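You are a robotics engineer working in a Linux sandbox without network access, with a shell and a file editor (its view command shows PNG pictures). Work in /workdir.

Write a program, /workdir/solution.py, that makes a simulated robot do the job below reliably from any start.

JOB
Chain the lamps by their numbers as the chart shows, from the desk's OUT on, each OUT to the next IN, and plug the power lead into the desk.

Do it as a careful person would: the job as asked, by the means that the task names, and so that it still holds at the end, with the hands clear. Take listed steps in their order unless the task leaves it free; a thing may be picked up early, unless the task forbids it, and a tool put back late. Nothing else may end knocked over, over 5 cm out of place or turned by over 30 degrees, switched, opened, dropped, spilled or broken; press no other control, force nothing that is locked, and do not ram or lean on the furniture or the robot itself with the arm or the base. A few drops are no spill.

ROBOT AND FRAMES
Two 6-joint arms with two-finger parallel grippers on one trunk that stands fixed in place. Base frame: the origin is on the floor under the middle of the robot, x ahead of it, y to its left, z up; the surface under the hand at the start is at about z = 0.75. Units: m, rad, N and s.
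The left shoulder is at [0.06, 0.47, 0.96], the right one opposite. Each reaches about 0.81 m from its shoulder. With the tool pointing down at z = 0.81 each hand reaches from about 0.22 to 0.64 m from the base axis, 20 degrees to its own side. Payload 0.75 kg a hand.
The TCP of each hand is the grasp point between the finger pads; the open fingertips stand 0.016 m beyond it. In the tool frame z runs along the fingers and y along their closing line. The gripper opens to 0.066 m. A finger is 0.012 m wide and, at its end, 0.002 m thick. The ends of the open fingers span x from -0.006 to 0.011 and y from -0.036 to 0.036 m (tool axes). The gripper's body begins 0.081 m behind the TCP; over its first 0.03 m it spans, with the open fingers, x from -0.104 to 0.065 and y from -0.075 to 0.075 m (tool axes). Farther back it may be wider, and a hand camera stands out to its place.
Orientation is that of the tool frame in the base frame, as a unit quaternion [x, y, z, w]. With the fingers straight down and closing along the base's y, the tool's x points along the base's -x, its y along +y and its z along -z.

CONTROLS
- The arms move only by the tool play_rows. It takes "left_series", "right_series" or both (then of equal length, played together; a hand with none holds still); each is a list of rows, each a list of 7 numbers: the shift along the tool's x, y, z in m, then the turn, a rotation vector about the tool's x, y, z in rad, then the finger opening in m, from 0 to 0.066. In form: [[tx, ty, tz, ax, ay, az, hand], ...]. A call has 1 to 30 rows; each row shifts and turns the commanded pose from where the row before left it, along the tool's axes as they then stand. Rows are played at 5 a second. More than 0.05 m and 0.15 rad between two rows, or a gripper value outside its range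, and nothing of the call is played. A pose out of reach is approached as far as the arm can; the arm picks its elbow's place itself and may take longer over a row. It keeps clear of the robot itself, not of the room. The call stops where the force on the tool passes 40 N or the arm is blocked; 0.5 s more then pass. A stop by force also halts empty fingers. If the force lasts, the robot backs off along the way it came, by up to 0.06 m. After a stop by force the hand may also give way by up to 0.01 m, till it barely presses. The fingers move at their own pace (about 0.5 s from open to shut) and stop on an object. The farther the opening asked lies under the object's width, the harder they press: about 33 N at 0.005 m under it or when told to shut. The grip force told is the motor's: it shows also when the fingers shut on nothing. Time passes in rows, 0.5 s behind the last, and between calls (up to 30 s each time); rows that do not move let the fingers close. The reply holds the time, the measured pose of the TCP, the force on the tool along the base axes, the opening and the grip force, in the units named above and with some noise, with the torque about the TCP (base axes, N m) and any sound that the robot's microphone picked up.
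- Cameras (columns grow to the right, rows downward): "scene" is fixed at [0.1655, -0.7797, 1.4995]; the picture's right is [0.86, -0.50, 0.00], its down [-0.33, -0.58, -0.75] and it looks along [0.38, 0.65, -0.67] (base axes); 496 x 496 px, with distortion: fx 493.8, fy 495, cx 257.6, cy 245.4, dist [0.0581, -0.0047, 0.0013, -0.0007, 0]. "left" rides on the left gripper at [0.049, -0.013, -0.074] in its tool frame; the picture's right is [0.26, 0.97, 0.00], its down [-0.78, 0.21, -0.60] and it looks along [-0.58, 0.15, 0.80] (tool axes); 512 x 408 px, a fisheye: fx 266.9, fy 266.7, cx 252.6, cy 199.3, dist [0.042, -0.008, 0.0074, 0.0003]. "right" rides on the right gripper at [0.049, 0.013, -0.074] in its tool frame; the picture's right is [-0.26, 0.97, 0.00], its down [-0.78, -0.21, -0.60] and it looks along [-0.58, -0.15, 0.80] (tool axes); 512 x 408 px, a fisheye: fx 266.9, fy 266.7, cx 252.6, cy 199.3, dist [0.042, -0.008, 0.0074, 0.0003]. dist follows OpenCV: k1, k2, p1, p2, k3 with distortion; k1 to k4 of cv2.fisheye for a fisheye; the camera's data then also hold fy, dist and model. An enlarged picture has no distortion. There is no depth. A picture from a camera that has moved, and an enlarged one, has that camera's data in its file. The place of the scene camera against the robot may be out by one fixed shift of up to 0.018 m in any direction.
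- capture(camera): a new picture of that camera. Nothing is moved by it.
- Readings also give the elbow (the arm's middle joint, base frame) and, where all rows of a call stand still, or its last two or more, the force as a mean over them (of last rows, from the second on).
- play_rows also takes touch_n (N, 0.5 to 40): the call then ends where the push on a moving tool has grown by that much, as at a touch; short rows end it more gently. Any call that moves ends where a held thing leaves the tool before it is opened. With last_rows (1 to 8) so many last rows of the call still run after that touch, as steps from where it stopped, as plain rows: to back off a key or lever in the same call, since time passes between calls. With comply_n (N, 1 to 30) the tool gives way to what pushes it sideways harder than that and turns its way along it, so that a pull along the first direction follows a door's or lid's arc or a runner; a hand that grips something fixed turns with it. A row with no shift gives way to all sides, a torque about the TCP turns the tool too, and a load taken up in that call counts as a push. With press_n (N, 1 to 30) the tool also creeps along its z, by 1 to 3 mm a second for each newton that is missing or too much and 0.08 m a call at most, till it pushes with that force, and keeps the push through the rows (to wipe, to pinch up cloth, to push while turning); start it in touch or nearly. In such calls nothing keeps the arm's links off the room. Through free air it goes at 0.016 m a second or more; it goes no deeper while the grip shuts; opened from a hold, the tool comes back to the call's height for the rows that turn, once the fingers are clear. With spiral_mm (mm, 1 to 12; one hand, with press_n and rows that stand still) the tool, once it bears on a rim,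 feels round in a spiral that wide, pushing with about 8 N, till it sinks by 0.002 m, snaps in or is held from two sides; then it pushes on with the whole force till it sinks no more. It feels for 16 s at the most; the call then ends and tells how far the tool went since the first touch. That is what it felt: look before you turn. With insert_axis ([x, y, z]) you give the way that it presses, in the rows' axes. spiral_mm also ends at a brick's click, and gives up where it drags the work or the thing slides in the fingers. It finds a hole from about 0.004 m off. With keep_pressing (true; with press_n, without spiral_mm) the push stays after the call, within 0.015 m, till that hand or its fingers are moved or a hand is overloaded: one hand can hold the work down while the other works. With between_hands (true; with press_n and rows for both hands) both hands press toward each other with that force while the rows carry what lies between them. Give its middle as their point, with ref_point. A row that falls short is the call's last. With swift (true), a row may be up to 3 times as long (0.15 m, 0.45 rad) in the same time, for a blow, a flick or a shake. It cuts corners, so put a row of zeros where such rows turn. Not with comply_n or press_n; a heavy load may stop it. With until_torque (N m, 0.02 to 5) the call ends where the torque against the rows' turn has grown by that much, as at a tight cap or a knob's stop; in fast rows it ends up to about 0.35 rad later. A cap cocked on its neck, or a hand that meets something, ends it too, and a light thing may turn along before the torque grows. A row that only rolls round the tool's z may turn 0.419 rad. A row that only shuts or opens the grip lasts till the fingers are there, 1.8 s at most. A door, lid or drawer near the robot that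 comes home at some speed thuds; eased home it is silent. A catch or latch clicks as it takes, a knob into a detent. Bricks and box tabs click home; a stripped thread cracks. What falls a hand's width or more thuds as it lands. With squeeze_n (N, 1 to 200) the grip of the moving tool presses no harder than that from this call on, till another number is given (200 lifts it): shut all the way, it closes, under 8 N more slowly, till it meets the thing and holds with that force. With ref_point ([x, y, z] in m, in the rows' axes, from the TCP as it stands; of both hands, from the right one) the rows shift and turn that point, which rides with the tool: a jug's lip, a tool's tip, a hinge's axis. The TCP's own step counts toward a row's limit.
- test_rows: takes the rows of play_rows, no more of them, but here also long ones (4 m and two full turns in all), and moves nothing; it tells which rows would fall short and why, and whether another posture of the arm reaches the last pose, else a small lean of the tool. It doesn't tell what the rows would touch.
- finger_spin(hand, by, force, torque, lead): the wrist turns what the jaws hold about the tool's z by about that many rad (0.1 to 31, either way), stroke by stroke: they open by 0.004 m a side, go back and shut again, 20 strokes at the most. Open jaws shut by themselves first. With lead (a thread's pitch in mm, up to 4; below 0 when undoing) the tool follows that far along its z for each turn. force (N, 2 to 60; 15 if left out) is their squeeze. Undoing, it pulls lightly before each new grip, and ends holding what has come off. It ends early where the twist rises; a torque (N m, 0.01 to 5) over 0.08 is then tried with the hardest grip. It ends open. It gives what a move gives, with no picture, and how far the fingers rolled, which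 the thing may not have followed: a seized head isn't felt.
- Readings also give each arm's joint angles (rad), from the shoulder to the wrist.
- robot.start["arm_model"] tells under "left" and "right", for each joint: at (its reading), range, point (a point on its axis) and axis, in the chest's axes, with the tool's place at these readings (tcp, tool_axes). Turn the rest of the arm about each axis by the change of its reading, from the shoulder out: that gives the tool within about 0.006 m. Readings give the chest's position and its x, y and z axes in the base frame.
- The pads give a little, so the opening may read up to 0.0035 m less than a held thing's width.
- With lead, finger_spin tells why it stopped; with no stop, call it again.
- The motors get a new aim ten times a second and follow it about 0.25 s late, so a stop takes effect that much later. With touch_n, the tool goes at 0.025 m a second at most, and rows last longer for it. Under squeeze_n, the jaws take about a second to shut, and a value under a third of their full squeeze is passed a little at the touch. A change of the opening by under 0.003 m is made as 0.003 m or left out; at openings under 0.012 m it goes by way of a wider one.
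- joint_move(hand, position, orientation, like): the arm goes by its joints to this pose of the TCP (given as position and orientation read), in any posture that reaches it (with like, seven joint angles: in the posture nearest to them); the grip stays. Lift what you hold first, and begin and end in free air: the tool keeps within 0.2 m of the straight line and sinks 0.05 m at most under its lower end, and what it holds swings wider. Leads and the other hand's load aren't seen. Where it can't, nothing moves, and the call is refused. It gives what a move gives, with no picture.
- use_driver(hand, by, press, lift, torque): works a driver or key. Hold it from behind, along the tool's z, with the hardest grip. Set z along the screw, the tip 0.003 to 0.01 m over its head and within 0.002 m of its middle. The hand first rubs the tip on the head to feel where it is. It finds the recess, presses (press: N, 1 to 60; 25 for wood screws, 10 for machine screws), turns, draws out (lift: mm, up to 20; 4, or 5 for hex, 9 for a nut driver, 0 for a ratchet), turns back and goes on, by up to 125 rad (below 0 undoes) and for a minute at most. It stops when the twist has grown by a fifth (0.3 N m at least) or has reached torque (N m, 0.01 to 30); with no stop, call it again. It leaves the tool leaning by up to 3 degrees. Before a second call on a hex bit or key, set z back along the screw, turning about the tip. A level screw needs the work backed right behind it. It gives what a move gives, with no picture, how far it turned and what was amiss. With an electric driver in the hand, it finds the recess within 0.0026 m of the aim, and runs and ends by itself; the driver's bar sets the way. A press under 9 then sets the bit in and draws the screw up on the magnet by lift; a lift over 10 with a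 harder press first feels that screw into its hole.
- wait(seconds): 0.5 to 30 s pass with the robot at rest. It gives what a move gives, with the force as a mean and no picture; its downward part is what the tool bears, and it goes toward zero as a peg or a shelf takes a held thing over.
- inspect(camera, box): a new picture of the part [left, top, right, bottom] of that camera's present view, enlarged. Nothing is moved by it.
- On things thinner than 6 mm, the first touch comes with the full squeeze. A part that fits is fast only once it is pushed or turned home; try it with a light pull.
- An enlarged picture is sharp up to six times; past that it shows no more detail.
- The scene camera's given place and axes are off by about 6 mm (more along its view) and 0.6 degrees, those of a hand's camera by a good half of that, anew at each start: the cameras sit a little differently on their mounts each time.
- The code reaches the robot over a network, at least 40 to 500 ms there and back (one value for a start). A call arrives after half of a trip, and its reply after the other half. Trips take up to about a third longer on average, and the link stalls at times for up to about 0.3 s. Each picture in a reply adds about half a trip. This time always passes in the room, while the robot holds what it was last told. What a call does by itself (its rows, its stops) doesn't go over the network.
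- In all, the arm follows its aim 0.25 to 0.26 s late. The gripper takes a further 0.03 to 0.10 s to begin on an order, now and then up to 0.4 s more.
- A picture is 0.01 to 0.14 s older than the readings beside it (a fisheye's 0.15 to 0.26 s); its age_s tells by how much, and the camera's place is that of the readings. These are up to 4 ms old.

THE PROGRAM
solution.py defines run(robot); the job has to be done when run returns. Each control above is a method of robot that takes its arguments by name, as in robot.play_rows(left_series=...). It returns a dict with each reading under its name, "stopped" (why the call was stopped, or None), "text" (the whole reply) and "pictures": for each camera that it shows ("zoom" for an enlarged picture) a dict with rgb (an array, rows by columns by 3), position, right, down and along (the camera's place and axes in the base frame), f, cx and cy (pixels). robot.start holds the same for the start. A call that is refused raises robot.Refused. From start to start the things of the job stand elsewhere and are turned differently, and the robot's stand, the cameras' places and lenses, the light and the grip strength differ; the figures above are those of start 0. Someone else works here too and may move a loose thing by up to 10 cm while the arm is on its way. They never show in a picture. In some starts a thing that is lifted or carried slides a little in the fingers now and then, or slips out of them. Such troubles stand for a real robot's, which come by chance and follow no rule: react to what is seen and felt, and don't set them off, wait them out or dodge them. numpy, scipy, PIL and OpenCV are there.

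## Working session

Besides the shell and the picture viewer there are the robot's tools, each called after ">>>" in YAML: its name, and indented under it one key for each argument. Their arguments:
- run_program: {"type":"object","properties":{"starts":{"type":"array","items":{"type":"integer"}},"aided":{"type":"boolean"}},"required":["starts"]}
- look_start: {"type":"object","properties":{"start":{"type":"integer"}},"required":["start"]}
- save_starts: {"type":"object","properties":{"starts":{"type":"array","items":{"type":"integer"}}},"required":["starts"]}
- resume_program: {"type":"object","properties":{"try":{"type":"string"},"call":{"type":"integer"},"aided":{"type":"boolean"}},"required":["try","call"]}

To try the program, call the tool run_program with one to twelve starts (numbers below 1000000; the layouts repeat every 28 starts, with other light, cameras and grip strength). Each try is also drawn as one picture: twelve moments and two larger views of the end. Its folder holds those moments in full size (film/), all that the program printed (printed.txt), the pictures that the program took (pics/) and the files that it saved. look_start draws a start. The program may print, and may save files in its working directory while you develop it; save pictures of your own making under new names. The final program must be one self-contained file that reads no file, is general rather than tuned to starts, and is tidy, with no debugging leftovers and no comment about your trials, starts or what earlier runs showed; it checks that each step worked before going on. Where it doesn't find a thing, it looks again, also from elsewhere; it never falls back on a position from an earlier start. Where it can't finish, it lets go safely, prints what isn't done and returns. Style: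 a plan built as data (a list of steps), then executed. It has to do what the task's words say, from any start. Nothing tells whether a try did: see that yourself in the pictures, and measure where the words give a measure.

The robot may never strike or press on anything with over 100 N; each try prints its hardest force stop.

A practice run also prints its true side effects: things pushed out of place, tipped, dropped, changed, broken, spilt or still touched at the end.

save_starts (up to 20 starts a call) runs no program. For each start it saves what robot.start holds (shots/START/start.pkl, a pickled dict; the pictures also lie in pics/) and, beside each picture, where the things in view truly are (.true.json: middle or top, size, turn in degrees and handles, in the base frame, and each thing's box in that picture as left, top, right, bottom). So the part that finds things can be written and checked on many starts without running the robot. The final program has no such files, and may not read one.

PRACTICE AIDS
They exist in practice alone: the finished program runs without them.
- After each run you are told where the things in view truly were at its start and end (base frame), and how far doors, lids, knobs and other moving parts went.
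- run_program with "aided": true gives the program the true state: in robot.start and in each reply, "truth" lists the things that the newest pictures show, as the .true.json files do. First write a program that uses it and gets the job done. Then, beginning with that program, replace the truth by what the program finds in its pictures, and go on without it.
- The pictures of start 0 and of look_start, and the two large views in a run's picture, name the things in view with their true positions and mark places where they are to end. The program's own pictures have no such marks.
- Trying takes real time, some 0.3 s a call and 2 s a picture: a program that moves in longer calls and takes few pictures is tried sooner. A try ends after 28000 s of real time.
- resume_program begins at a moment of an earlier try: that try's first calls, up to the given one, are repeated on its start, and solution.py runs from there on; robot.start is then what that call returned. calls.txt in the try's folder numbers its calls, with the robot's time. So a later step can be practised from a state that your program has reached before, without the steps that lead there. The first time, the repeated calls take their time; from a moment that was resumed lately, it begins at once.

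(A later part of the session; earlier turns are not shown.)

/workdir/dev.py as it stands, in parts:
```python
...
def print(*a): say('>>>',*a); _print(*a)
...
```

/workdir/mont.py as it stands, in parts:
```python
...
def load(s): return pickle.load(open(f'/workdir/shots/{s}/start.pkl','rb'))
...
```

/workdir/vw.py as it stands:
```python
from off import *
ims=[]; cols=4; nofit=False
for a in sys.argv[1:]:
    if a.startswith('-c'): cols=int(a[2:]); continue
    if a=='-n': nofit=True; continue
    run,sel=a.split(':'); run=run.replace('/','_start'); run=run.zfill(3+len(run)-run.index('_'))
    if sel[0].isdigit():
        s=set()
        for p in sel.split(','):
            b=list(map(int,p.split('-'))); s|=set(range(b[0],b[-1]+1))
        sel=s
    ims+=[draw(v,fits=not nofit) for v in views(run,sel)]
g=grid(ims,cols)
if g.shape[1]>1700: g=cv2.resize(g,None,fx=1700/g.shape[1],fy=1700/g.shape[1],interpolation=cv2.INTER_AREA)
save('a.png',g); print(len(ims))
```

```bash
cd /workdir && python3 pu.py 018_start0 018_start1 018_start4 018_start5 018_start6 018_start8 && ls runs/018_start8 runs/018_start8/film && grep -h "HOME" runs/018_start4/trace.txt
```

```text
t0   75 yel l y  156 SNAP 14 tilt 16 rpy   0.3   0.6  -0.5 tip   7.2  -0.1   1.0 F -19.3   5.3   3.4 Tres -0.13 -0.13 -0.13
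t0  109 yel l y   79 SNAP 14 tilt 17 rpy   0.3   0.4  -0.3 tip   7.2   0.6   0.6 F -17.5   4.1   3.9 Tres  0.08  0.12 -0.02
t0  145 red l y   24 SNAP 14 tilt 26 rpy   0.6   0.2  -0.2 tip   5.3  -1.2   2.0 F -22.2  11.6   3.8 Tres -0.23 -0.29 -0.25
t0  180 red r y -178 SNAP 19 tilt 17 rpy   0.0   0.1   0.6 tip  10.4  -0.7   1.1 F -16.1  -1.7  -1.3 Tres  0.11  0.18 -0.07
t0  222 whi r y -234 SNAP 16 tilt 17 rpy  -0.0   0.5   0.6 tip   7.1  -0.2   0.7 F -20.5  -3.5   4.2 Tres -0.02 -0.10  0.12
t0  255 whi r y  -50 SNAP 12 tilt 21 rpy  -0.5  -0.0   0.1 tip   7.6   0.4   0.4 F -20.8 -11.4   5.5 Tres  0.19 -0.26  0.21
t0  288 blu r y -106 SNAP 16 tilt 16 rpy  -0.3   0.2   0.7 tip   7.6  -1.4   0.4 F -20.3  -3.9   1.0 Tres -0.08 -0.01  0.13
t0  321 blu r y -306 SNAP 22 tilt 17 rpy   0.3   0.5   0.7 tip  10.2   0.1   0.4 F -22.1  -0.9   0.0 Tres -0.09 -0.09  0.05
t0  356 ora r y -362 SNAP 22 tilt 16 rpy   0.2   0.8   0.1 tip   6.9  -0.2   0.8 F -23.7  -0.9   2.5 Tres  0.09  0.10 -0.05
t0  395 ora r y -433 SNAP 28 tilt 14 rpy   1.3   1.0  -0.6 tip  20.6   5.4   0.1 F -32.9   0.7   7.2 Tres -0.16  0.14 -0.28
t0  457 bla l y  226 SNAP 14 tilt 16 rpy  -0.2   0.7  -0.6 tip   6.9   1.3  -0.1 F -17.3   3.4   3.6 Tres  0.06  0.12 -0.06
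t1   75 yel l y  159 SNAP 19 tilt 17 rpy   0.4   0.2  -0.8 tip  19.7   6.7   0.4 F -26.2   5.8   1.4 Tres -0.07 -0.27 -0.20
t1  121 yel l y   77 SNAP 16 tilt 27 rpy   0.4   0.0  -0.3 tip   7.6   1.6   0.1 F -21.5   5.9   3.0 Tres -0.26  0.05 -0.11
t1  171 red l y   22 SNAP 14 tilt 32 rpy   0.6  -0.0  -0.3 tip   3.5  -0.1   1.1 F -23.1  14.1   2.3 Tres -0.30 -0.25 -0.41
t1  224 red r y -178 SNAP 19 tilt 21 rpy  -0.2   0.5   0.6 tip   7.3   0.4   0.7 F -21.8  -2.2   2.5 Tres -0.08  0.16 -0.09
t1  279 whi r y -235 ---- 31 tilt 15 rpy  -0.2  -1.4  -0.2 tip  28.1  -9.2  11.7 F   0.7  -0.1   2.2 Tres  0.12 -0.03 -0.02
t1  352 whi r y -236 SNAP 19 tilt 22 rpy  -0.3  -0.1   0.6 tip   6.3  -0.2   0.7 F -22.4  -3.7   1.1 Tres  0.29 -0.06  0.11
t1  392 whi r y  -51 SNAP 19 tilt 36 rpy  -0.7  -0.2   0.5 tip   7.8  -0.5   1.6 F -22.0  -5.3   2.0 Tres -0.04  0.25 -0.06
t1  428 blu r y -107 SNAP 16 tilt 23 rpy  -0.8  -0.2   0.4 tip   7.0   0.0   0.5 F -17.5  -0.4   1.7 Tres -0.11  0.26 -0.16
t1  461 blu r y -306 SNAP 22 tilt 18 rpy  -0.2  -0.4   0.6 tip   9.0  -0.1   1.0 F -17.8   0.0  -3.0 Tres -0.00  0.23 -0.01
t1  498 ora r y -362 SNAP 19 tilt 15 rpy   0.0   0.2   0.5 tip   7.1  -0.4   0.6 F -21.3  -1.0   2.4 Tres -0.02  0.24 -0.02
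t1  534 ora r y -434 SNAP 22 tilt 14 rpy   0.5  -0.1   0.5 tip   7.2   0.9   0.7 F -20.3  -0.2  -0.1 Tres -0.03  0.27  0.04
t1  590 bla l y  242 SNAP 16 tilt 17 rpy  -0.2   0.5  -0.3 tip   5.5   1.6  -1.0 F -19.3   1.0   3.8 Tres  0.01  0.17  0.05
t4   77 yel l y  203 SNAP 14 tilt 17 rpy  -0.1   0.4  -0.1 tip   9.2  -0.3   0.4 F -16.6   3.4   2.3 Tres -0.09  0.07  0.03
t4  109 yel l y  127 SNAP 12 tilt 16 rpy   0.1   0.5  -0.2 tip   7.3  -0.6   0.4 F -22.6   9.0   5.2 Tres -0.28 -0.15 -0.15
t4  140 red l y   72 SNAP 14 tilt 28 rpy   0.5   0.5  -0.4 tip   6.2  -1.5   0.6 F -23.7  10.5   4.8 Tres -0.03 -0.20 -0.25
t4  177 red r y -128 SNAP 14 tilt 28 rpy  -0.2   0.4   0.5 tip   8.1   1.6   0.1 F -22.2  -8.6   6.2 Tres  0.25 -0.15  0.22
t4  226 whi r y -183 SNAP 16 tilt 16 rpy  -0.0   0.6   0.7 tip   7.9  -0.5   0.0 F -23.8  -5.0   3.7 Tres  0.11 -0.34  0.16
t4  259 whi r y   -2 SNAP 14 tilt 33 rpy  -0.6   0.3  -0.1 tip   6.4   1.0   0.6 F -26.2 -14.9   5.9 Tres  0.38 -0.26  0.35
t4  293 blu r y  -58 SNAP 14 tilt 31 rpy  -0.1   0.3  -0.0 tip   5.8  -0.2   1.0 F -23.9 -10.9   4.0 Tres  0.23 -0.30  0.37
t4  325 blu r y -255 SNAP 16 tilt 15 rpy   0.4   0.5  -0.1 tip  10.2   0.3  -0.2 F -20.8  -3.0   1.5 Tres  0.19 -0.02 -0.02
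t4  362 ora r y -311 SNAP 19 tilt 15 rpy   0.5   0.7   0.3 tip   7.2  -0.5   0.5 F -24.2  -2.1   4.9 Tres -0.00  0.08 -0.00
t4  396 ora r y -382 ---- 28 tilt 15 rpy   1.0   1.1  -0.5 tip  18.2  11.0   0.5 F -36.7  -0.3   2.9 Tres -0.01 -0.31 -0.09
t4  420 ora r y -372 ---- 28 tilt 16 rpy   0.9   0.9  -0.2 tip  10.4   2.0  -1.6 F -38.1  -0.6   5.3 Tres -0.09 -0.33 -0.12
t4  446 ora r y -371 ---- 28 tilt 15 rpy   0.7   0.9  -0.0 tip   9.1   2.5  -0.5 F -35.4  -0.7   4.9 Tres -0.11  0.17 -0.16
t4  475 ora r y -369 ---- 31 tilt 17 rpy   0.8   0.8   0.2 tip   7.8   1.0  -1.1 F -37.1   0.6   1.8 Tres -0.03 -0.25 -0.16
t4  501 ora r y -370 ---- 28 tilt 18 rpy   0.7   0.8  -0.0 tip   8.7   2.0  -1.1 F -38.4  -0.9   4.2 Tres -0.05 -0.29 -0.10
t4  531 ora r y -369 ---- 28 tilt 18 rpy   0.6   0.6   0.0 tip   8.8   2.2  -0.8 F -35.8   0.5   2.8 Tres -0.01 -0.27 -0.12
t4  554 ora r y -368 ---- 31 tilt 18 rpy   0.6   0.5   0.6 tip   8.5   1.5   0.1 F -40.3  -0.7   2.9 Tres -0.17 -0.32 -0.01
t4  578 ora r y -367 ---- 31 tilt 20 rpy   0.6   0.6   0.2 tip   9.0   1.1  -1.2 F -37.7  -1.3   2.2 Tres -0.04 -0.26 -0.17
t4  634 ora r y -367 SNAP 19 tilt 16 rpy   0.5   0.5   0.7 tip   9.1   1.9   0.2 F -22.0   1.5   2.3 Tres  0.06  0.04  0.03
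t4  689 bla l y  272 SNAP 19 tilt 19 rpy  -0.3   0.2  -0.7 tip   7.1   0.5  -0.6 F -17.2   1.7  -0.8 Tres -0.10  0.11  0.01
t5   86 yel l y  110 ---- 31 tilt 16 rpy   0.3  -0.1  -0.9 tip  13.7  -7.2   1.3 F   1.2  -3.8   0.8 Tres  0.16  0.24  0.15
t5  146 yel l y  109 SNAP 14 tilt 19 rpy   0.2   0.1   0.0 tip   5.2   0.2   0.3 F -19.3   6.2   3.3 Tres -0.30 -0.11 -0.15
t5  180 yel l y   30 SNAP 16 tilt 12 rpy   0.7  -0.3  -0.5 tip   7.2   1.2   0.1 F -22.3  10.8   0.3 Tres -0.27 -0.31 -0.36
t5  214 red r y  -24 SNAP 16 tilt 18 rpy  -0.6   0.1   0.6 tip   8.5  -0.8  -0.4 F -22.9  -9.4   0.8 Tres  0.39 -0.16  0.19
t5  268 red r y -226 SNAP 19 tilt 18 rpy  -0.3   0.1   0.8 tip   9.8   0.3   0.1 F -17.9  -1.6  -1.2 Tres -0.10  0.04  0.01
t5  314 whi r y -282 SNAP 14 tilt 17 rpy   0.6   0.3   0.4 tip   7.2   0.8  -0.4 F -21.3  -0.4   5.8 Tres -0.12 -0.04 -0.12
t5  354 whi r y  -98 SNAP 19 tilt 23 rpy  -0.5  -0.2   0.6 tip   8.3   1.7   1.0 F -20.2  -3.6   0.5 Tres  0.13  0.01 -0.14
t5  390 blu r y -154 SNAP 16 tilt 18 rpy  -0.5   0.4   0.8 tip   7.0   0.2  -0.4 F -22.1  -8.1   3.1 Tres  0.13 -0.22  0.29
t5  425 blu r y -353 SNAP 16 tilt 16 rpy   0.3   0.7   0.5 tip   8.7   0.5  -0.3 F -20.0  -0.9   3.9 Tres -0.03  0.13 -0.02
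t5  458 ora r y -409 ---- 34 tilt 16 rpy   0.2   0.8   1.5 tip   0.0   0.7  -0.8 F -35.9  -0.4   2.6 Tres -0.05  0.03  0.14
t5  481 ora r y -409 SNAP 19 tilt 18 rpy   0.3   0.8   0.4 tip   9.0   0.0  -0.2 F -19.6  -0.9  -0.3 Tres  0.00 -0.09  0.07
t5  519 ora r y -485 ---- 34 tilt 17 rpy   1.0   0.1  -0.5 tip  20.8   9.9  10.3 F -35.8  -1.4   0.0 Tres -0.04 -0.36 -0.06
t5  547 ora r y -479 ---- 34 tilt 26 rpy   0.9   0.0  -0.8 tip  15.6   6.9  -0.5 F -34.9   1.2   7.8 Tres -0.20 -0.11 -0.19
t5  579 ora r y -473 ---- 16 tilt 28 rpy   0.1   3.3  -0.5 tip  12.6   4.6  -4.5 F -32.8   1.3  13.6 Tres -0.18  0.10 -0.26
t5  605 ora r y -474 ---- 22 tilt 22 rpy   1.2   3.0  -0.3 tip  17.4   4.3  -4.6 F -34.9   0.3  10.8 Tres -0.24 -0.45 -0.28
t5  642 ora r y -471 ---- 19 tilt 16 rpy   1.2   3.3  -0.6 tip  11.7   1.7  -4.4 F -33.6  -1.1  11.6 Tres -0.20 -0.30 -0.14
t5  667 ora r y -475 ---- 22 tilt 11 rpy   1.1   3.0  -0.6 tip  15.8   3.3  -3.9 F -34.0   0.4   9.9 Tres -0.26 -0.41 -0.17
t5  692 ora r y -472 ---- 12 tilt  6 rpy   0.9   3.0  -1.1 tip   8.6   0.3   0.3 F  -3.4  -0.1   7.8 Tres -0.10 -1.06 -0.13
t5  737 ora r y -473 ---- 28 tilt 19 rpy   0.0  -2.6   4.4 tip  13.2   6.1   2.3 F -30.3 -17.6  -3.2 Tres  0.35 -0.04  0.01
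t5  821 bla l y  181 SNAP 19 tilt 18 rpy   0.1  -0.1  -0.5 tip   4.1   0.2  -0.8 F -20.1   3.3  -0.9 Tres -0.18 -0.01 -0.05
t6   75 yel l y  253 SNAP 19 tilt 15 rpy   0.6   0.3  -0.9 tip   9.7  -1.3   0.2 F -18.0   0.6  -2.5 Tres -0.15  0.21 -0.08
t6  111 yel l y  173 SNAP 16 tilt 16 rpy   0.6   0.3  -1.1 tip   7.2   1.5  -0.2 F -23.0   6.0   1.2 Tres -0.13 -0.31 -0.23
t6  144 red l y  119 SNAP 19 tilt 17 rpy   0.8   0.1  -1.0 tip   8.6  -0.8   0.4 F -19.0   3.0  -0.8 Tres -0.11  0.16 -0.16
t6  248 red r y  -82 SNAP 22 tilt 12 rpy  -0.1   0.3   0.7 tip   7.3   1.4   1.3 F -26.1  -7.0   3.3 Tres -0.01  0.10 -0.03
t6  295 whi r y -137 SNAP 16 tilt 17 rpy  -0.3   0.3   0.4 tip   6.0  -0.4   1.0 F -20.5  -5.1   2.3 Tres -0.05  0.04  0.10
t6  331 whi l y   48 SNAP 12 tilt 16 rpy   0.7   0.4  -0.3 tip   4.7  -0.5   0.5 F -23.2  13.7   4.6 Tres -0.24 -0.24 -0.24
t6  371 blu r y  -11 SNAP 19 tilt 33 rpy  -0.5   0.2   0.0 tip   3.9   1.2   2.0 F -20.7  -6.4   1.3 Tres -0.04  0.27 -0.01
t6  405 blu r y -210 SNAP 16 tilt 15 rpy  -0.0  -0.2   0.3 tip   9.2   0.8   0.9 F -17.6  -2.5   1.2 Tres  0.05  0.09 -0.03
t6  440 ora r y -266 SNAP 19 tilt 18 rpy  -0.0   0.4   0.5 tip   8.0   0.4   0.8 F -20.6  -1.9  -0.8 Tres  0.03 -0.09  0.21
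t6  476 ora l y -338 ---- 28 tilt 16 rpy   0.3  -1.7   0.1 tip  12.8   4.4  -3.6 F -35.1  10.7   3.9 Tres -0.16  0.06  0.05
t6  562 bla l y  322 SNAP 19 tilt 17 rpy  -0.1   0.7  -0.7 tip   5.2   0.6  -1.2 F -21.5   2.1   0.2 Tres -0.06 -0.26 -0.23
t8   77 yel l y  163 SNAP 16 tilt 17 rpy  -0.0   0.1  -0.4 tip  15.1   4.0  -0.2 F -24.5   6.5   2.7 Tres -0.17 -0.35 -0.25
t8  112 yel l y   82 SNAP 19 tilt 29 rpy   0.4  -0.1  -1.0 tip   8.2   0.5   0.5 F -19.6   3.9  -1.2 Tres -0.15  0.03 -0.14
t8  148 red l y   27 SNAP 14 tilt 34 rpy   0.6   0.2  -0.4 tip   3.2  -0.8   0.7 F -24.1  12.0   1.2 Tres -0.34 -0.24 -0.43
t8  185 red r y -189 SNAP 14 tilt 18 rpy  -0.4   0.4   0.2 tip   6.4   0.8   1.4 F -19.0  -2.6   3.6 Tres  0.14  0.08 -0.03
t8  274 whi r y -245 SNAP 25 tilt 17 rpy  -0.6   0.4   1.1 tip  10.8  -1.3   0.6 F -24.6  -0.7  -1.2 Tres -0.02 -0.02  0.11
t8  310 whi r y  -62 SNAP 12 tilt 32 rpy  -0.9   0.1   0.5 tip   6.5   0.4   0.7 F -15.5  -4.3   2.9 Tres -0.15 -0.03  0.17
t8  347 blu r y -119 SNAP 14 tilt 18 rpy  -0.8   0.5   0.3 tip   7.6  -0.5  -0.4 F -17.0  -2.0   3.1 Tres -0.12  0.11  0.01
t8  379 blu r y -317 SNAP 25 tilt 15 rpy  -0.2   0.5   0.6 tip   8.1  -0.7   1.6 F -24.7   1.2  -0.6 Tres  0.14  0.03 -0.03
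t8  415 ora r y -375 SNAP 25 tilt 15 rpy  -0.2   0.7   0.3 tip   7.3  -0.1   0.2 F -25.6  -1.1   0.3 Tres -0.03 -0.00  0.13
t8  453 ora r y -441 ---- 28 tilt 14 rpy   0.1   1.2  -0.2 tip  18.8   6.5  -0.1 F -36.4   1.0   3.6 Tres -0.22 -0.31 -0.16
t8  477 ora r y -436 ---- 34 tilt 15 rpy   0.4   0.7   0.1 tip  10.9   0.5  -0.2 F -33.7   1.8  -1.6 Tres -0.13 -0.07 -0.08
runs/018_start8:
calls.txt
film
film.png
log.pkl
pics
printed.txt
solution.py
trace.txt

runs/018_start8/film:
00_0s.png
01_35s.png
02_70s.png
03_105s.png
04_149s.png
05_210s.png
06_322s.png
07_442s.png
08_573s.png
09_670s.png
10_784s.png
11_904s.png
  88   114 HOME the desk's OUT   -2.0   -0.1    2.2 |  -1.9   3.0  -0.1 unit  557.2  237.5  750.0 |   0.0   0.0  -0.1
 119   153 HOME lamp 1's IN   -2.0   -0.2    2.3 |  -1.8   2.5   0.0 unit  556.4   99.1  750.0 |   0.0   0.0  -0.8
 151   194 HOME lamp 1's OUT   -1.2    0.1    1.1 |  -2.0   2.1  -0.4 unit  557.1   98.8  750.0 |   0.0   0.0  -0.3
 188   249 HOME lamp 2's IN   -0.9    0.0    1.0 |   0.9   2.2  -0.9 unit  556.3 -154.9  750.0 |   0.0   0.0  -0.6
 238   315 HOME lamp 2's OUT   -1.7    0.6    6.2 |  -2.3  -4.2  -0.0 unit  557.1 -156.2  750.0 |   0.0   0.0   0.0
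 270   356 HOME lamp 3's IN   -0.1   -0.1    0.2 |  -0.5   1.8  -0.1 unit  556.1  -29.8  750.0 |   0.0   0.0  -0.9
 304   401 HOME lamp 3's OUT   -0.9   -0.0    0.7 |   0.9   2.1  -0.8 unit  557.1  -30.8  750.0 |   0.0   0.0  -0.0
 337   443 HOME lamp 4's IN   -0.8   -0.0    0.8 |   0.9   2.6  -0.8 unit  556.6 -283.0  750.0 |   0.0   0.0  -0.5
 375   489 HOME lamp 4's OUT   -1.5    0.2    1.9 |   1.8   2.1  -0.8 unit  556.9 -283.8  750.0 |   0.0   0.0  -0.0
 647   799 HOME lamp 5's IN   -1.4    0.2    1.7 |   2.9   2.1  -0.1 unit  551.5 -394.3  750.0 |   0.0   0.0  -6.0
 649   800 HOME lamp 5's IN   -1.3    0.2    1.8 |   3.0   1.7  -0.1 unit  551.4 -394.1  750.0 |   0.0   0.0  -6.0
 651   802 HOME lamp 4's OUT   -1.5    0.2    1.7 |   1.5   1.0  -0.9 unit  557.0 -283.8  750.0 |   0.0   0.0  -0.1
 653   804 HOME lamp 4's IN   -0.9    0.1    0.7 |   1.3   1.3  -1.9 unit  556.9 -283.6  750.0 |   0.0   0.0  -0.0
 655   807 HOME lamp 3's OUT   -1.0   -0.1    0.8 |   0.9   2.0  -0.2 unit  557.7  -31.1  750.0 |   0.0   0.0   0.0
 657   809 HOME lamp 3's IN   -0.5   -0.2    0.2 |  -0.3   1.2   0.4 unit  558.7  -30.9  750.0 |   0.0   0.0   0.0
 659   811 HOME lamp 2's OUT   -1.4    0.7    5.2 |  -3.3  -0.3  -0.7 unit  556.1 -156.3  750.0 |   0.0   0.0   0.1
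 661   813 HOME lamp 2's IN   -1.5    0.3    1.4 |   0.9   1.5  -2.0 unit  557.1 -156.1  750.0 |   0.0   0.0   0.0
 664   820 HOME lamp 1's OUT   -1.7   -0.2    1.4 |  -2.2   1.9   0.5 unit  557.2   98.7  750.0 |   0.0   0.0  -0.3
 666   821 HOME lamp 1's IN   -1.9   -0.2    2.1 |  -1.7   1.8  -0.4 unit  556.9   98.7  750.0 |   0.0   0.0  -0.2
 668   823 HOME the desk's OUT   -2.1   -0.1    2.2 |  -2.1   2.7  -0.1 unit  556.9  237.9  750.0 |   0.0   0.0  -0.0
 702   865 HOME the desk's power socket    0.4   -0.6    3.4 |   2.0  -3.1  -0.6 unit  557.9  237.9  750.0 |   0.0   0.0  -0.1
```

View /workdir/start0/pics/000_scene.png

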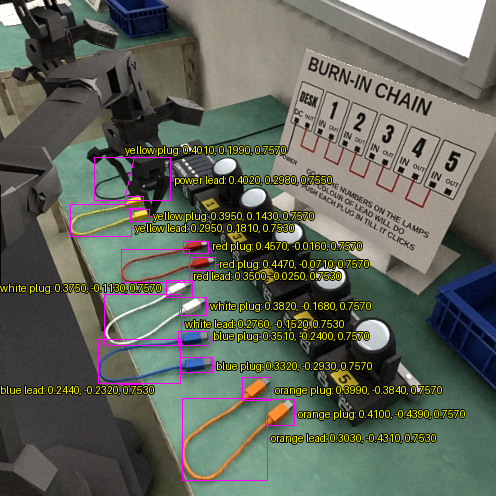

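```bash
cd /workdir && awk '$1>=385 && $1<=455' runs/018_start4/trace.txt; echo; awk '$1>=385 && $1<=412' runs/018_start0/trace.txt; echo;  awk '$1>=70 && $1<=90' runs/018_start1/trace.txt
```

```text
 386   504 pick right tilt 18 skew 0 along -17  ora(447,-386,-45,0.96) gap 16.1 seat    2.2    0.0    0.2 |  -0.2  -2.0   0.5
 389   509   see True kin [-31.2   4.3  -1.8] vis [-32.1   3.7  -1.6] seat   -0.0   -0.1    0.0 |   0.1   0.1  -0.4 q 1.00
 393   514   see True kin [-6.1  0.2 -1. ] vis [-5.9  0.6 -0.9] seat   -0.2    0.0    0.1 |  -0.1  -0.1  -0.1 q 0.96
 396   518   press 5 [-1.1  2.2 -1.3] F [-9.   0.   2.8] lag [10.8 -8.6  4.6]
 397   518   see True kin [-1.1  2.2 -1.3] vis [0.2 0.6 0.6] seat   -0.3    0.1    0.3 |  -0.2  -0.3   0.1 q 0.98
 398   519   press 8 [1.8 0.6 0.7] F [-14.4  -1.1   0.1] lag [11.1 -8.1  5.8]
 399   520   press 10 [4.7 1.5 0.5] F [-11.9   0.   -0.6] lag [11.7 -9.8  7.4]
 400   521   press 12 [8.  4.3 0.9] F [-14.7   1.1  -0.8] lag [ 13.1 -12.8   8.6]
 401   522   press 14 [13.4  8.2  4. ] F [-14.    0.8  -0.5] lag [ 13.2 -15.1   7.7]
 402   524   press 16 [17.4  9.9  5.6] F [-19.3   1.2   1.1] lag [ 16.2 -14.9  10.5]
 403   525   press 19 [17.5 10.5  3.7] F [-26.9  -0.3   0.6] lag [ 22.8 -16.2  15.9]
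 404   526   press 22 [17.5 10.8  3.1] F [-27.3   0.1   1.5] lag [ 25.6 -17.9  16.9]
 405   527   press 25 [17.9 10.8  1.2] F [-31.9  -0.3   0.2] lag [ 28.  -19.3  20.6]
 406   528   press 28 [18.2 11.   0.5] F [-36.7  -0.3   2.9] lag [ 30.9 -21.5  21.7]
 408   530   see False kin [18.1 11.1  0.5] vis [18.  10.4  0.2] seat   -0.0   -0.4   -0.2 |  -0.5   0.5  -1.0 q 0.98
 409   532   press -3 [ 3.  -0.2  0.6] F [13.3  0.9 -5.5] lag [-1.3 -0.7  7.6]
 410   533   press -3 [-0.9 -0.7  0.4] F [10.5  0.9 -4.4] lag [ 0.1 -0.4  8. ]
 411   534   press -3 [-8.1  1.9 -1.9] F [ 8.3  1.3 -3.6] lag [ 3.2 -3.2  9.8]
 413   535   see True kin [-29.3   0.3   0.7] vis [-23.6   0.8  -0. ] seat    0.3   -0.2   -0.2 |  -0.4   0.1  -0.2 q 0.99
 417   540   see True kin [-6.4 -1.  -0.2] vis [-6.6 -0.7 -0.2] seat   -0.2    0.1    0.1 |   0.0   0.1   0.1 q 0.97
 420   544   press 5 [ 2.4  0.3 -0.6] F [-10.   -1.5   0.8] lag [ 7.4 -7.8  3.4]
 421   544   see True kin [ 2.4  0.3 -0.6] vis [ 2.9  0.1 -0.8] seat   -0.2    0.1   -0.1 |  -0.1   0.7   0.2 q 0.98
 422   545   press 8 [ 5.9  0.  -0.9] F [-11.   -0.7   2. ] lag [ 9.6 -9.2  5.2]
 423   546   press 10 [ 8.6  1.4 -0.9] F [-18.2  -0.6   3.2] lag [ 11.9 -11.8   6.6]
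 424   547   press 12 [ 9.4  2.  -1.2] F [-21.6  -1.2   5. ] lag [ 15.7 -12.3   8.4]
 425   548   press 14 [ 9.5  1.9 -1.2] F [-24.8  -1.5   7.6] lag [ 18.3 -13.    9.8]
 426   549   press 16 [ 9.7  2.  -1.3] F [-26.5  -1.7   6.3] lag [ 20.1 -14.3  11.3]
 427   550   press 19 [ 9.8  2.  -1.4] F [-29.5  -1.6   5.2] lag [ 23.  -16.1  13.6]
 428   552   press 22 [ 9.9  1.9 -1.4] F [-31.6  -0.6   5.5] lag [ 25.8 -17.8  15.9]
 429   553   press 25 [10.2  2.1 -1.5] F [-33.4  -0.7   3.1] lag [ 28.2 -19.9  18.3]
 430   554   press 28 [10.4  2.  -1.6] F [-38.1  -0.6   5.3] lag [ 31.1 -21.6  20.8]
 432   556   see True kin [10.4  2.1 -1.5] vis [ 6.9 -0.3 -0.9] seat   -0.1   -0.2    0.3 |  -0.5  -0.7  -0.5 q 1.00
 433   557   press -3 [ 4.7 -0.9 -0.8] F [12.2  1.9 -6.3] lag [-1.7 -0.6  7.2]
 434   558   press -3 [ 1.3 -1.3 -0.7] F [10.1  1.3 -5.5] lag [-0.5 -0.9  7. ]
 435   560   press -3 [-6.   0.4 -3.6] F [ 8.8  2.3 -4.5] lag [ 3.2 -2.8  9.6]
 437   561   see True kin [-28.9  -0.4   0.9] vis [-25.6   0.9   1. ] seat    0.3   -0.1   -0.2 |  -0.2  -0.1  -0.1 q 0.99
 441   566   see True kin [-6.3 -2.1  0.9] vis [-6.1 -2.2  0.9] seat   -0.2    0.1    0.2 |   0.1   0.1   0.1 q 0.99
 443   567   see True kin [-3.9 -0.3  0.7] vis [-3.7  0.1  0.9] seat   -0.1   -0.0    0.0 |  -0.1  -0.0  -0.0 q 0.97
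 446   571   press 5 [1.  0.2 0.1] F [-9.5 -0.6  0.8] lag [ 8.8 -7.6  4.1]
 447   571   see True kin [1.  0.2 0.1] vis [1.1 0.5 0.3] seat   -0.2    0.1    0.1 |   0.0   0.1   0.2 q 0.96
 448   573   press 8 [ 3.2 -0.1 -0.1] F [-10.9  -0.3   0.7] lag [10.6 -8.4  6.1]
 449   574   press 10 [5.8 1.6 0.3] F [-10.    0.9   0.5] lag [ 12.2 -11.9   6.9]
 450   575   press 12 [ 7.2  2.4 -0.1] F [-15.5  -1.5   0.3] lag [ 15.2 -12.3   9.2]
 451   576   press 14 [ 7.6  2.5 -0.3] F [-23.5  -1.8   3.2] lag [ 18.  -12.8  10.4]
 452   577   press 16 [ 7.8  2.2 -0.3] F [-27.7  -2.4   5.4] lag [ 20.2 -13.8  11.7]
 453   578   press 19 [ 8.   2.2 -0.3] F [-28.1  -2.3   4.7] lag [ 22.9 -16.   14. ]
 454   580   press 22 [ 8.3  2.2 -0.4] F [-27.2   0.1   5.8] lag [ 25.6 -18.   16.5]
 455   580   press 25 [ 8.6  2.5 -0.5] F [-31.9  -0.9   5.5] lag [ 28.4 -20.2  18.9]

 388   477   see True kin [-5.   2.3  0.4] vis [-5.1  2.3  0. ] seat    0.2   -0.0   -0.1 |  -0.2  -0.1   0.1 q 0.96
 390   479   see True kin [-4.2  1.4  0.5] vis [-5.2  1.6  1.1] seat   -0.7    0.2    0.5 |   0.1   0.2  -0.2 q 0.97
 392   481   see True kin [-5.7  1.2 -0.1] vis [-5.5  0.7 -0.4] seat   -0.3   -0.1    0.2 |  -0.3  -0.0  -0.3 q 0.96
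 395   484   press 5 [ 1.   0.  -0.4] F [-17.4  -0.7   7.9] lag [ 9.7 -6.1  2.9]
 396   484   see True kin [ 1.   0.  -0.4] vis [0.4 0.4 0.6] seat    0.0    0.1    0.4 |   0.0  -0.9   0.3 q 0.98
 397   486   press 8 [3.9 0.1 0.4] F [-16.2   1.2   4.4] lag [10.1 -6.   5.1]
 398   487   press 10 [5.8 0.9 0.3] F [-18.3  -0.1   3.5] lag [13.4 -7.3  6.3]
 399   488   press 12 [9.5 1.6 0.2] F [-15.9  -0.4   4.2] lag [13.4 -7.5  7.8]
 400   489   press 14 [13.8  3.7  0.3] F [-15.4   2.4   1.4] lag [14.7 -9.3  9.2]
 401   490   press 16 [19.5  4.9  1.3] F [-15.9   2.4   1.3] lag [15.2 -9.2  9.9]
 402   492   press 19 [20.   5.2  0.1] F [-29.7  -0.4   6.1] lag [22.7 -9.3 14. ]
 403   493   press 22 [20.3  5.4  0.1] F [-30.5  -0.1   9.2] lag [25.7 -9.6 15.1]
 404   494   press 25 [20.6  5.4  0.1] F [-32.9   0.7   7.2] lag [ 28.2 -10.   17.4]
 405   495    !! None snap []
 405   495   press 28 [23.1  3.4 -0. ] F [-28.4  -0.3   3. ] lag [28.8 -8.5 20. ]
 411   501 HOME lamp 5's IN   -1.5    0.4    1.9 |   3.4   1.6  -0.2 unit  495.7 -458.6  750.0 |   0.0   0.0  -1.2

  70    89   see True kin [-5.9 -1.  -0.5] vis [-6.  -1.4 -0. ] seat   -0.3   -0.0    0.2 |   0.2   0.0   0.0 q 0.96
  72    90   see True kin [-4.1  0.4 -0.6] vis [-3.6  0.1 -0.7] seat    0.1    0.0   -0.1 |  -0.0   0.1  -0.0 q 0.99
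  75    94   press 5 [0.9 0.3 0.6] F [-12.4   3.9   2.5] lag [13.9 12.2 -0.5]
  76    94   see True kin [0.9 0.3 0.6] vis [ 1.5 -0.3  0.6] seat   -0.1   -0.1    0.0 |   0.0   0.3  -0.1 q 1.00
  77    96   press 8 [4.4 0.4 0.5] F [-16.2   5.3   2.5] lag [18.4 18.4  2.3]
  78    98   press 10 [ 7.8 -0.7  0.6] F [-14.5   2.1  -2.3] lag [22.  24.7  3.6]
  79    99   press 12 [17.9  6.5  1.5] F [-14.8   5.5  -0.8] lag [19.8 21.8  4.3]
  80   100   press 14 [18.9  6.7  0.6] F [-23.    6.2   0.2] lag [31.8 33.3  7.4]
  81   101   press 16 [19.7  6.7  0.4] F [-26.2   5.8   1.4] lag [35.8 38.3  8. ]
  82   103    !! None snap []
  82   103   press 19 [25.3 12.8  0.3] F [-27.2   6.2   0.1] lag [37.  39.6 10.2]
  88   110 HOME the desk's OUT   -1.8    0.0    2.1 |  -0.8   3.3   0.3 unit  552.1  206.8  750.0 |   0.0   0.0   0.1
  90   113    over bla(497,214,0,0.75)
  90   113    over red(514,28,-6,0.97) red(507,-28,-7,0.94)
  90   113    over yel(512,138,8,0.85)
```

```bash
cd /workdir && ls shots | head -40; python3 - <<'E'
import json,glob
for s in (0,4,5,8):
    f=glob.glob(f'shots/{s}/pics/*scene*.true.json')
    d=json.load(open(f[0]))
    for t in (d if isinstance(d,list) else d.get('things',d)):
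        print(s,{k:v for k,v in t.items() if k!='box'})
    break
E
```

```text
0
1
10
11
12
13
14
15
16
17
18
19
2
20
21
22
23
24
25
26
27
3
4
5
6
7
8
9
0 {'name': 'yellow lead', 'centre': [0.295, 0.181, 0.753], 'corners': [[0.242, 0.16, 0.752], [0.366, 0.146, 0.757], [0.371, 0.202, 0.757], [0.253, 0.214, 0.752]], 'top_z': 0.757}
0 {'name': 'yellow plug', 'centre': [0.401, 0.199, 0.757], 'size': [0.017, 0.015, 0.045], 'yaw': -96.0, 'tilt': 90, 'foot_top_z': [0.75, 0.765]}
0 {'name': 'yellow plug', 'centre': [0.395, 0.143, 0.757], 'size': [0.017, 0.015, 0.045], 'yaw': -96.0, 'tilt': 90, 'foot_top_z': [0.75, 0.765]}
0 {'name': 'red lead', 'centre': [0.35, -0.025, 0.753], 'corners': [[0.289, -0.033, 0.752], [0.418, -0.066, 0.757], [0.428, -0.011, 0.757], [0.302, 0.007, 0.752]], 'top_z': 0.757}
0 {'name': 'red plug', 'centre': [0.457, -0.016, 0.757], 'size': [0.017, 0.015, 0.045], 'yaw': -101.0, 'tilt': 90, 'foot_top_z': [0.75, 0.765]}
0 {'name': 'red plug', 'centre': [0.447, -0.071, 0.757], 'size': [0.017, 0.015, 0.045], 'yaw': -101.0, 'tilt': 90, 'foot_top_z': [0.75, 0.765]}
0 {'name': 'white lead', 'centre': [0.276, -0.152, 0.753], 'corners': [[0.219, -0.136, 0.752], [0.223, -0.175, 0.752], [0.352, -0.172, 0.757], [0.346, -0.116, 0.757]], 'top_z': 0.757}
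0 {'name': 'white plug', 'centre': [0.375, -0.113, 0.757], 'size': [0.017, 0.015, 0.045], 'yaw': -83.0, 'tilt': 90, 'foot_top_z': [0.75, 0.765]}
0 {'name': 'white plug', 'centre': [0.382, -0.168, 0.757], 'size': [0.017, 0.015, 0.045], 'yaw': -83.0, 'tilt': 90, 'foot_top_z': [0.75, 0.765]}
0 {'name': 'blue lead', 'centre': [0.244, -0.232, 0.753], 'corners': [[0.185, -0.236, 0.75], [0.304, -0.283, 0.757], [0.323, -0.23, 0.757], [0.196, -0.195, 0.751]], 'top_z': 0.757}
0 {'name': 'blue plug', 'centre': [0.351, -0.24, 0.757], 'size': [0.017, 0.015, 0.045], 'yaw': -110.0, 'tilt': 90, 'foot_top_z': [0.75, 0.765]}
0 {'name': 'blue plug', 'centre': [0.332, -0.293, 0.757], 'size': [0.017, 0.015, 0.045], 'yaw': -110.0, 'tilt': 90, 'foot_top_z': [0.75, 0.765]}
0 {'name': 'orange lead', 'centre': [0.303, -0.431, 0.753], 'corners': [[0.253, -0.412, 0.752], [0.258, -0.467, 0.752], [0.381, -0.444, 0.757], [0.37, -0.389, 0.757]], 'top_z': 0.757}
0 {'name': 'orange plug', 'centre': [0.399, -0.384, 0.757], 'size': [0.017, 0.015, 0.045], 'yaw': -79.0, 'tilt': 90, 'foot_top_z': [0.75, 0.765]}
0 {'name': 'orange plug', 'centre': [0.41, -0.439, 0.757], 'size': [0.017, 0.015, 0.045], 'yaw': -79.0, 'tilt': 90, 'foot_top_z': [0.75, 0.765]}
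0 {'name': 'power lead', 'centre': [0.402, 0.298, 0.755], 'corners': [[0.336, 0.321, 0.752], [0.331, 0.262, 0.752], [0.535, 0.325, 0.768], [0.535, 0.325, 0.768]], 'top_z': 0.769}
```

```bash
cd /workdir && python3 - <<'E'
import json,glob
for s in range(28):
    seen={}
    for f in glob.glob(f'shots/{s}/pics/*.true.json'):
        d=json.load(open(f))
        for t in (d if isinstance(d,list) else d.get('things',d)):
            if 'plug' in t['name'] or 'lead' in t['name']: continue
            seen[t['name']]=t
    if s==0:
        for k,t in seen.items(): print(k,{a:b for a,b in t.items() if a not in('box','name')})
    print(s,' '.join('%s(%d,%d,%s)'%(k.replace('lamp ','L')[:8],t.get('centre',t.get('top'))[0]*1000,t.get('centre',t.get('top'))[1]*1000,t.get('yaw')) for k,t in seen.items() if t.get('centre') or t.get('top')))
E
```

```text
0 
1 
2 
3 
4 
5 
6 
7 
8 
9 
10 
11 
12 
13 
14 
15 
16 
17 
18 
19 
20 
21 
22 
23 
24 
25 
26 
27 
```

```bash
cd /workdir && python3 vw.py 18/4:376-380,389,413,437,647,649 -c3 -n
```

```text
7
```

View /workdir/v/a.png

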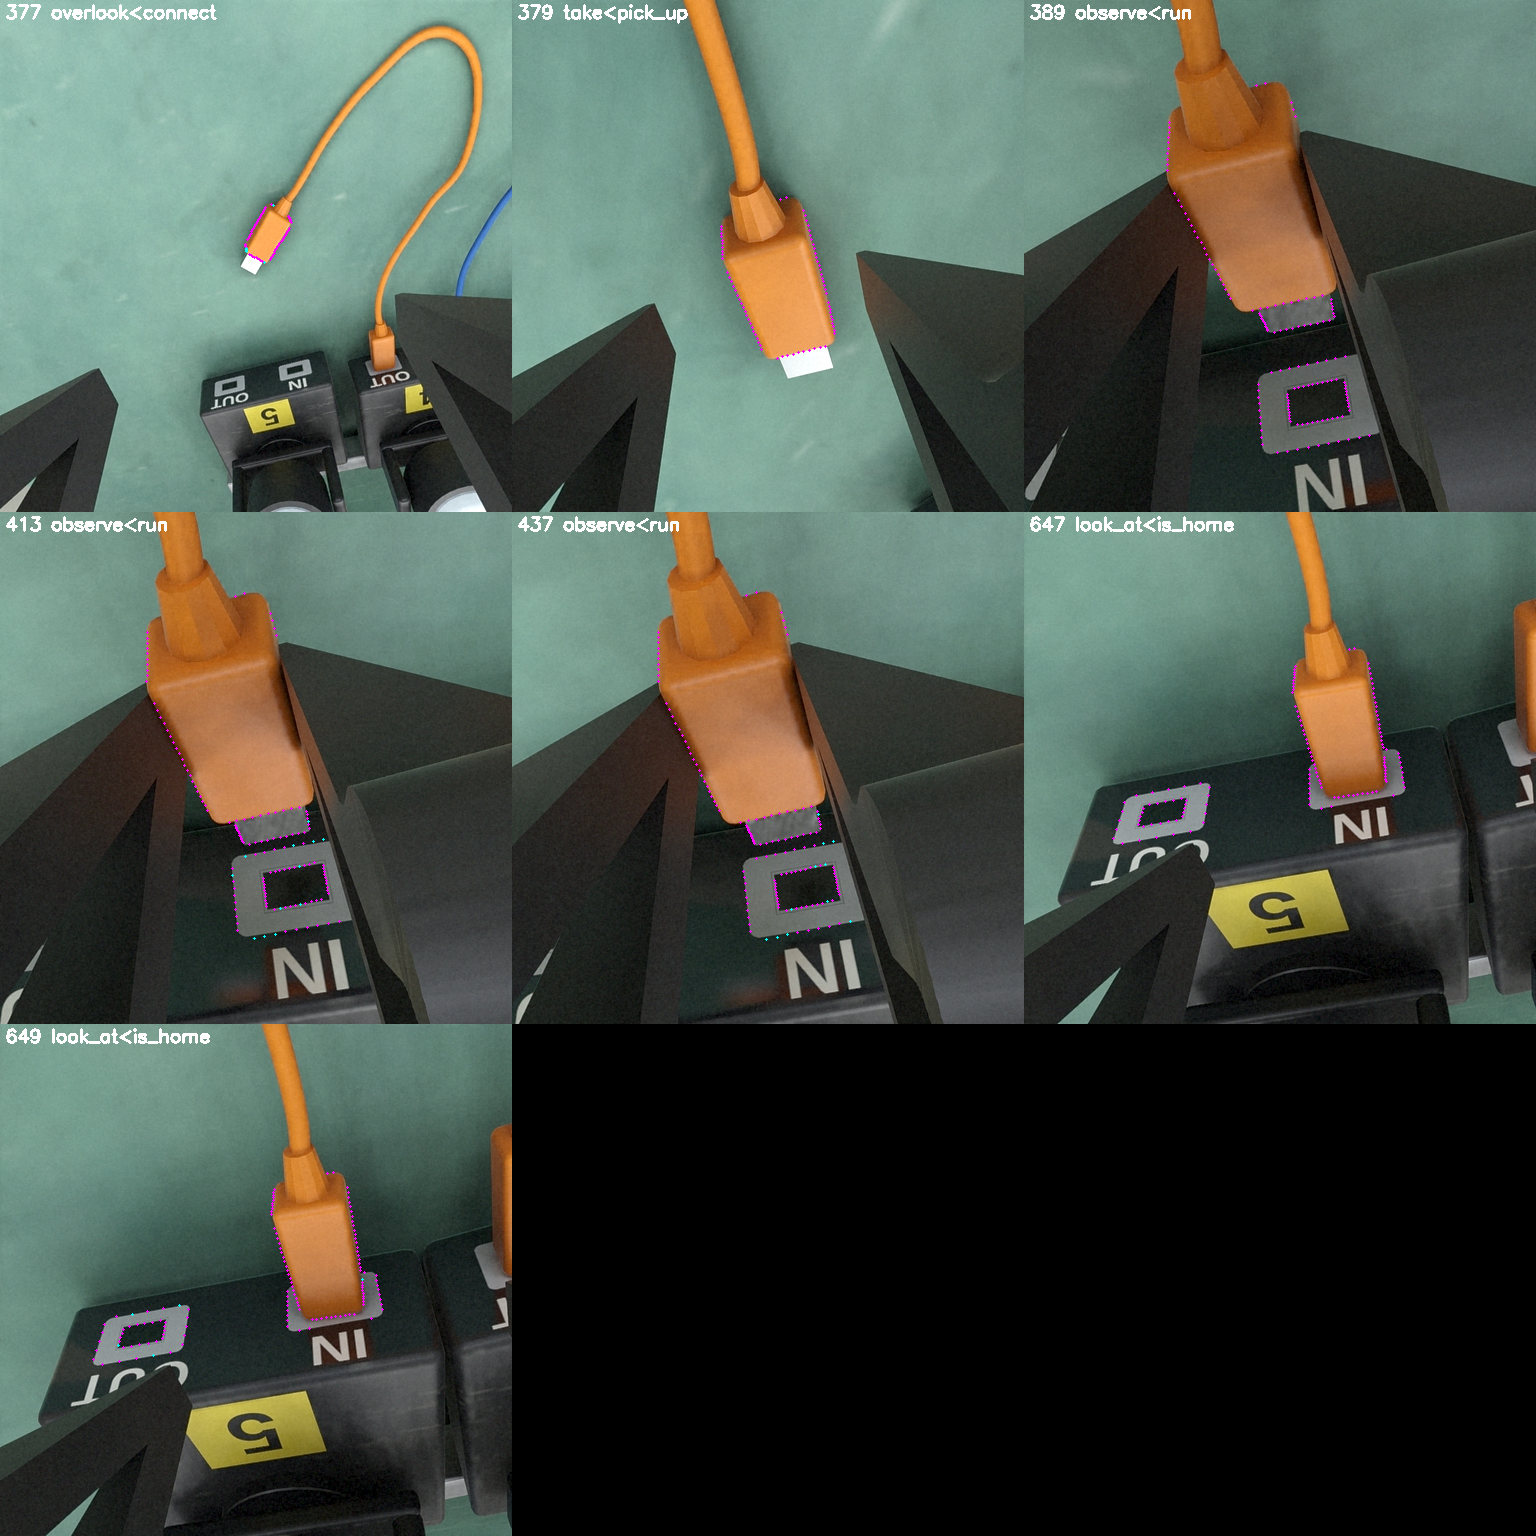

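```bash
cd /workdir && for r in 018_start0 018_start1 018_start4 018_start5 018_start6 018_start8; do echo $r; grep -E "^ +[0-9]+ +[0-9]+ (True|False) " runs/$r/trace.txt | cut -c12-70; done
```

```text
018_start0
False  496.6   49.3  750.0 |   0.0   0.0  -0.1 [0.36 0.22 0
False  496.4  -78.4  750.0 |   0.0   0.0  -0.1 [0.38 0.52 0
True  498.1  190.0  750.0 |   0.0   0.0   0.3 [0. 0. 0. 0. 
False  496.4 -206.5  750.0 |   0.0   0.0  -0.1 [0.28 0.47 0
False  483.1 -462.2  750.0 |   0.0   0.0   0.3 [0.44 0.51 0
False  496.0 -334.6  750.0 |   0.0   0.0  -0.1 [0.3  0.28 0
018_start1
False  550.9   49.5  750.0 |   0.0   0.0  -0.2 [0.81 0.51 0
False  550.6  -78.4  750.0 |   0.0   0.0  -0.1 [0.58 0.76 0
True  536.5  194.4  750.0 |   0.0   0.0   1.5 [0. 0. 0. 0. 
False  549.1 -204.9  750.0 |   0.0   0.0  -1.0 [0.36 0.57 0
False  549.2 -333.7  750.0 |   0.0   0.0  -0.2 [0.17 0.16 0
False  548.7 -460.2  750.0 |   0.0   0.0  -0.6 [0.17 0.19 0
018_start4
False  556.2  100.0  750.0 |   0.0   0.0  -0.2 [1.17 0.7  0
False  555.3 -155.7  750.0 |   0.0   0.0  -0.2 [0.37 0.63 0
True  556.6  239.7  750.0 |   0.0   0.0  -0.3 [0. 0. 0. 0. 
False  555.6  -29.6  750.0 |   0.0   0.0  -0.8 [0.44 0.6  0
False  539.8 -410.9  750.0 |   0.0   0.0   0.1 [0.47 0.55 0
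False  555.3 -283.9  750.0 |   0.0   0.0  -0.1 [0.31 0.29 0
018_start5
False  453.5 -125.6  750.0 |   0.0   0.0   0.4 [0.57 0.76 0
True  446.6  144.0  750.0 |   0.0   0.0   0.1 [0. 0. 0. 0. 
False  452.9    2.3  750.0 |   0.0   0.0   0.3 [0.94 0.58 0
False  454.3 -253.4  750.0 |   0.0   0.0   0.3 [0.4  0.68 0
False  442.9 -512.7  750.0 |   0.0   0.0   2.3 [0.29 0.32 0
False  455.0 -381.1  750.0 |   0.0   0.0   0.4 [0.17 0.16 0
018_start6
False  507.6  146.5  750.0 |   0.0   0.0  -0.3 [1.34 0.85 0
False  507.2   17.9  750.0 |   0.0   0.0  -0.2 [0.63 0.87 1
False  507.1 -109.7  750.0 |   0.0   0.0   0.0 [0.6  0.99 0
True  507.5  290.6  750.0 |   0.0   0.0  -1.8 [0. 0. 0. 0. 
False  506.8 -237.7  750.0 |   0.0   0.0  -0.1 [0.32 0.31 0
False  506.3 -365.3  750.0 |   0.0   0.0  -0.7 [0.29 0.34 0
018_start8
False  560.0   51.7  750.0 |   0.0   0.0  -1.3 [0.33 0.19 0
True  545.8  198.5  750.0 |   0.0   0.0   0.7 [0. 0. 0. 0. 
False  557.3 -218.0  750.0 |   0.0   0.0  -1.4 [0.49 0.8  0
False  560.7  -88.6  750.0 |   0.0   0.0  -1.8 [0.19 0.25 0
False  537.8 -470.7  750.0 |   0.0   0.0  -3.2 [0.44 0.49 0
False  554.1 -346.2  750.0 |   0.0   0.0  -1.4 [0.3  0.29 0
```

```bash
cd /workdir && python3 - <<'E'
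import cv2,numpy as np
ims=[]
for s in (0,4,5,8,1,6):
    im=cv2.imread(f'shots/{s}/pics/000_scene.png'); ims.append(cv2.resize(im[200:496,200:496],None,fx=1.9,fy=1.9,interpolation=cv2.INTER_CUBIC))
cv2.imwrite('v/a.png',np.vstack([np.hstack(ims[:3]),np.hstack(ims[3:])]))
E
ls shots/0/pics
```

```text
000_left.json
000_left.png
000_left.true.json
000_right.json
000_right.png
000_right.true.json
000_scene.json
000_scene.png
000_scene.true.json
```

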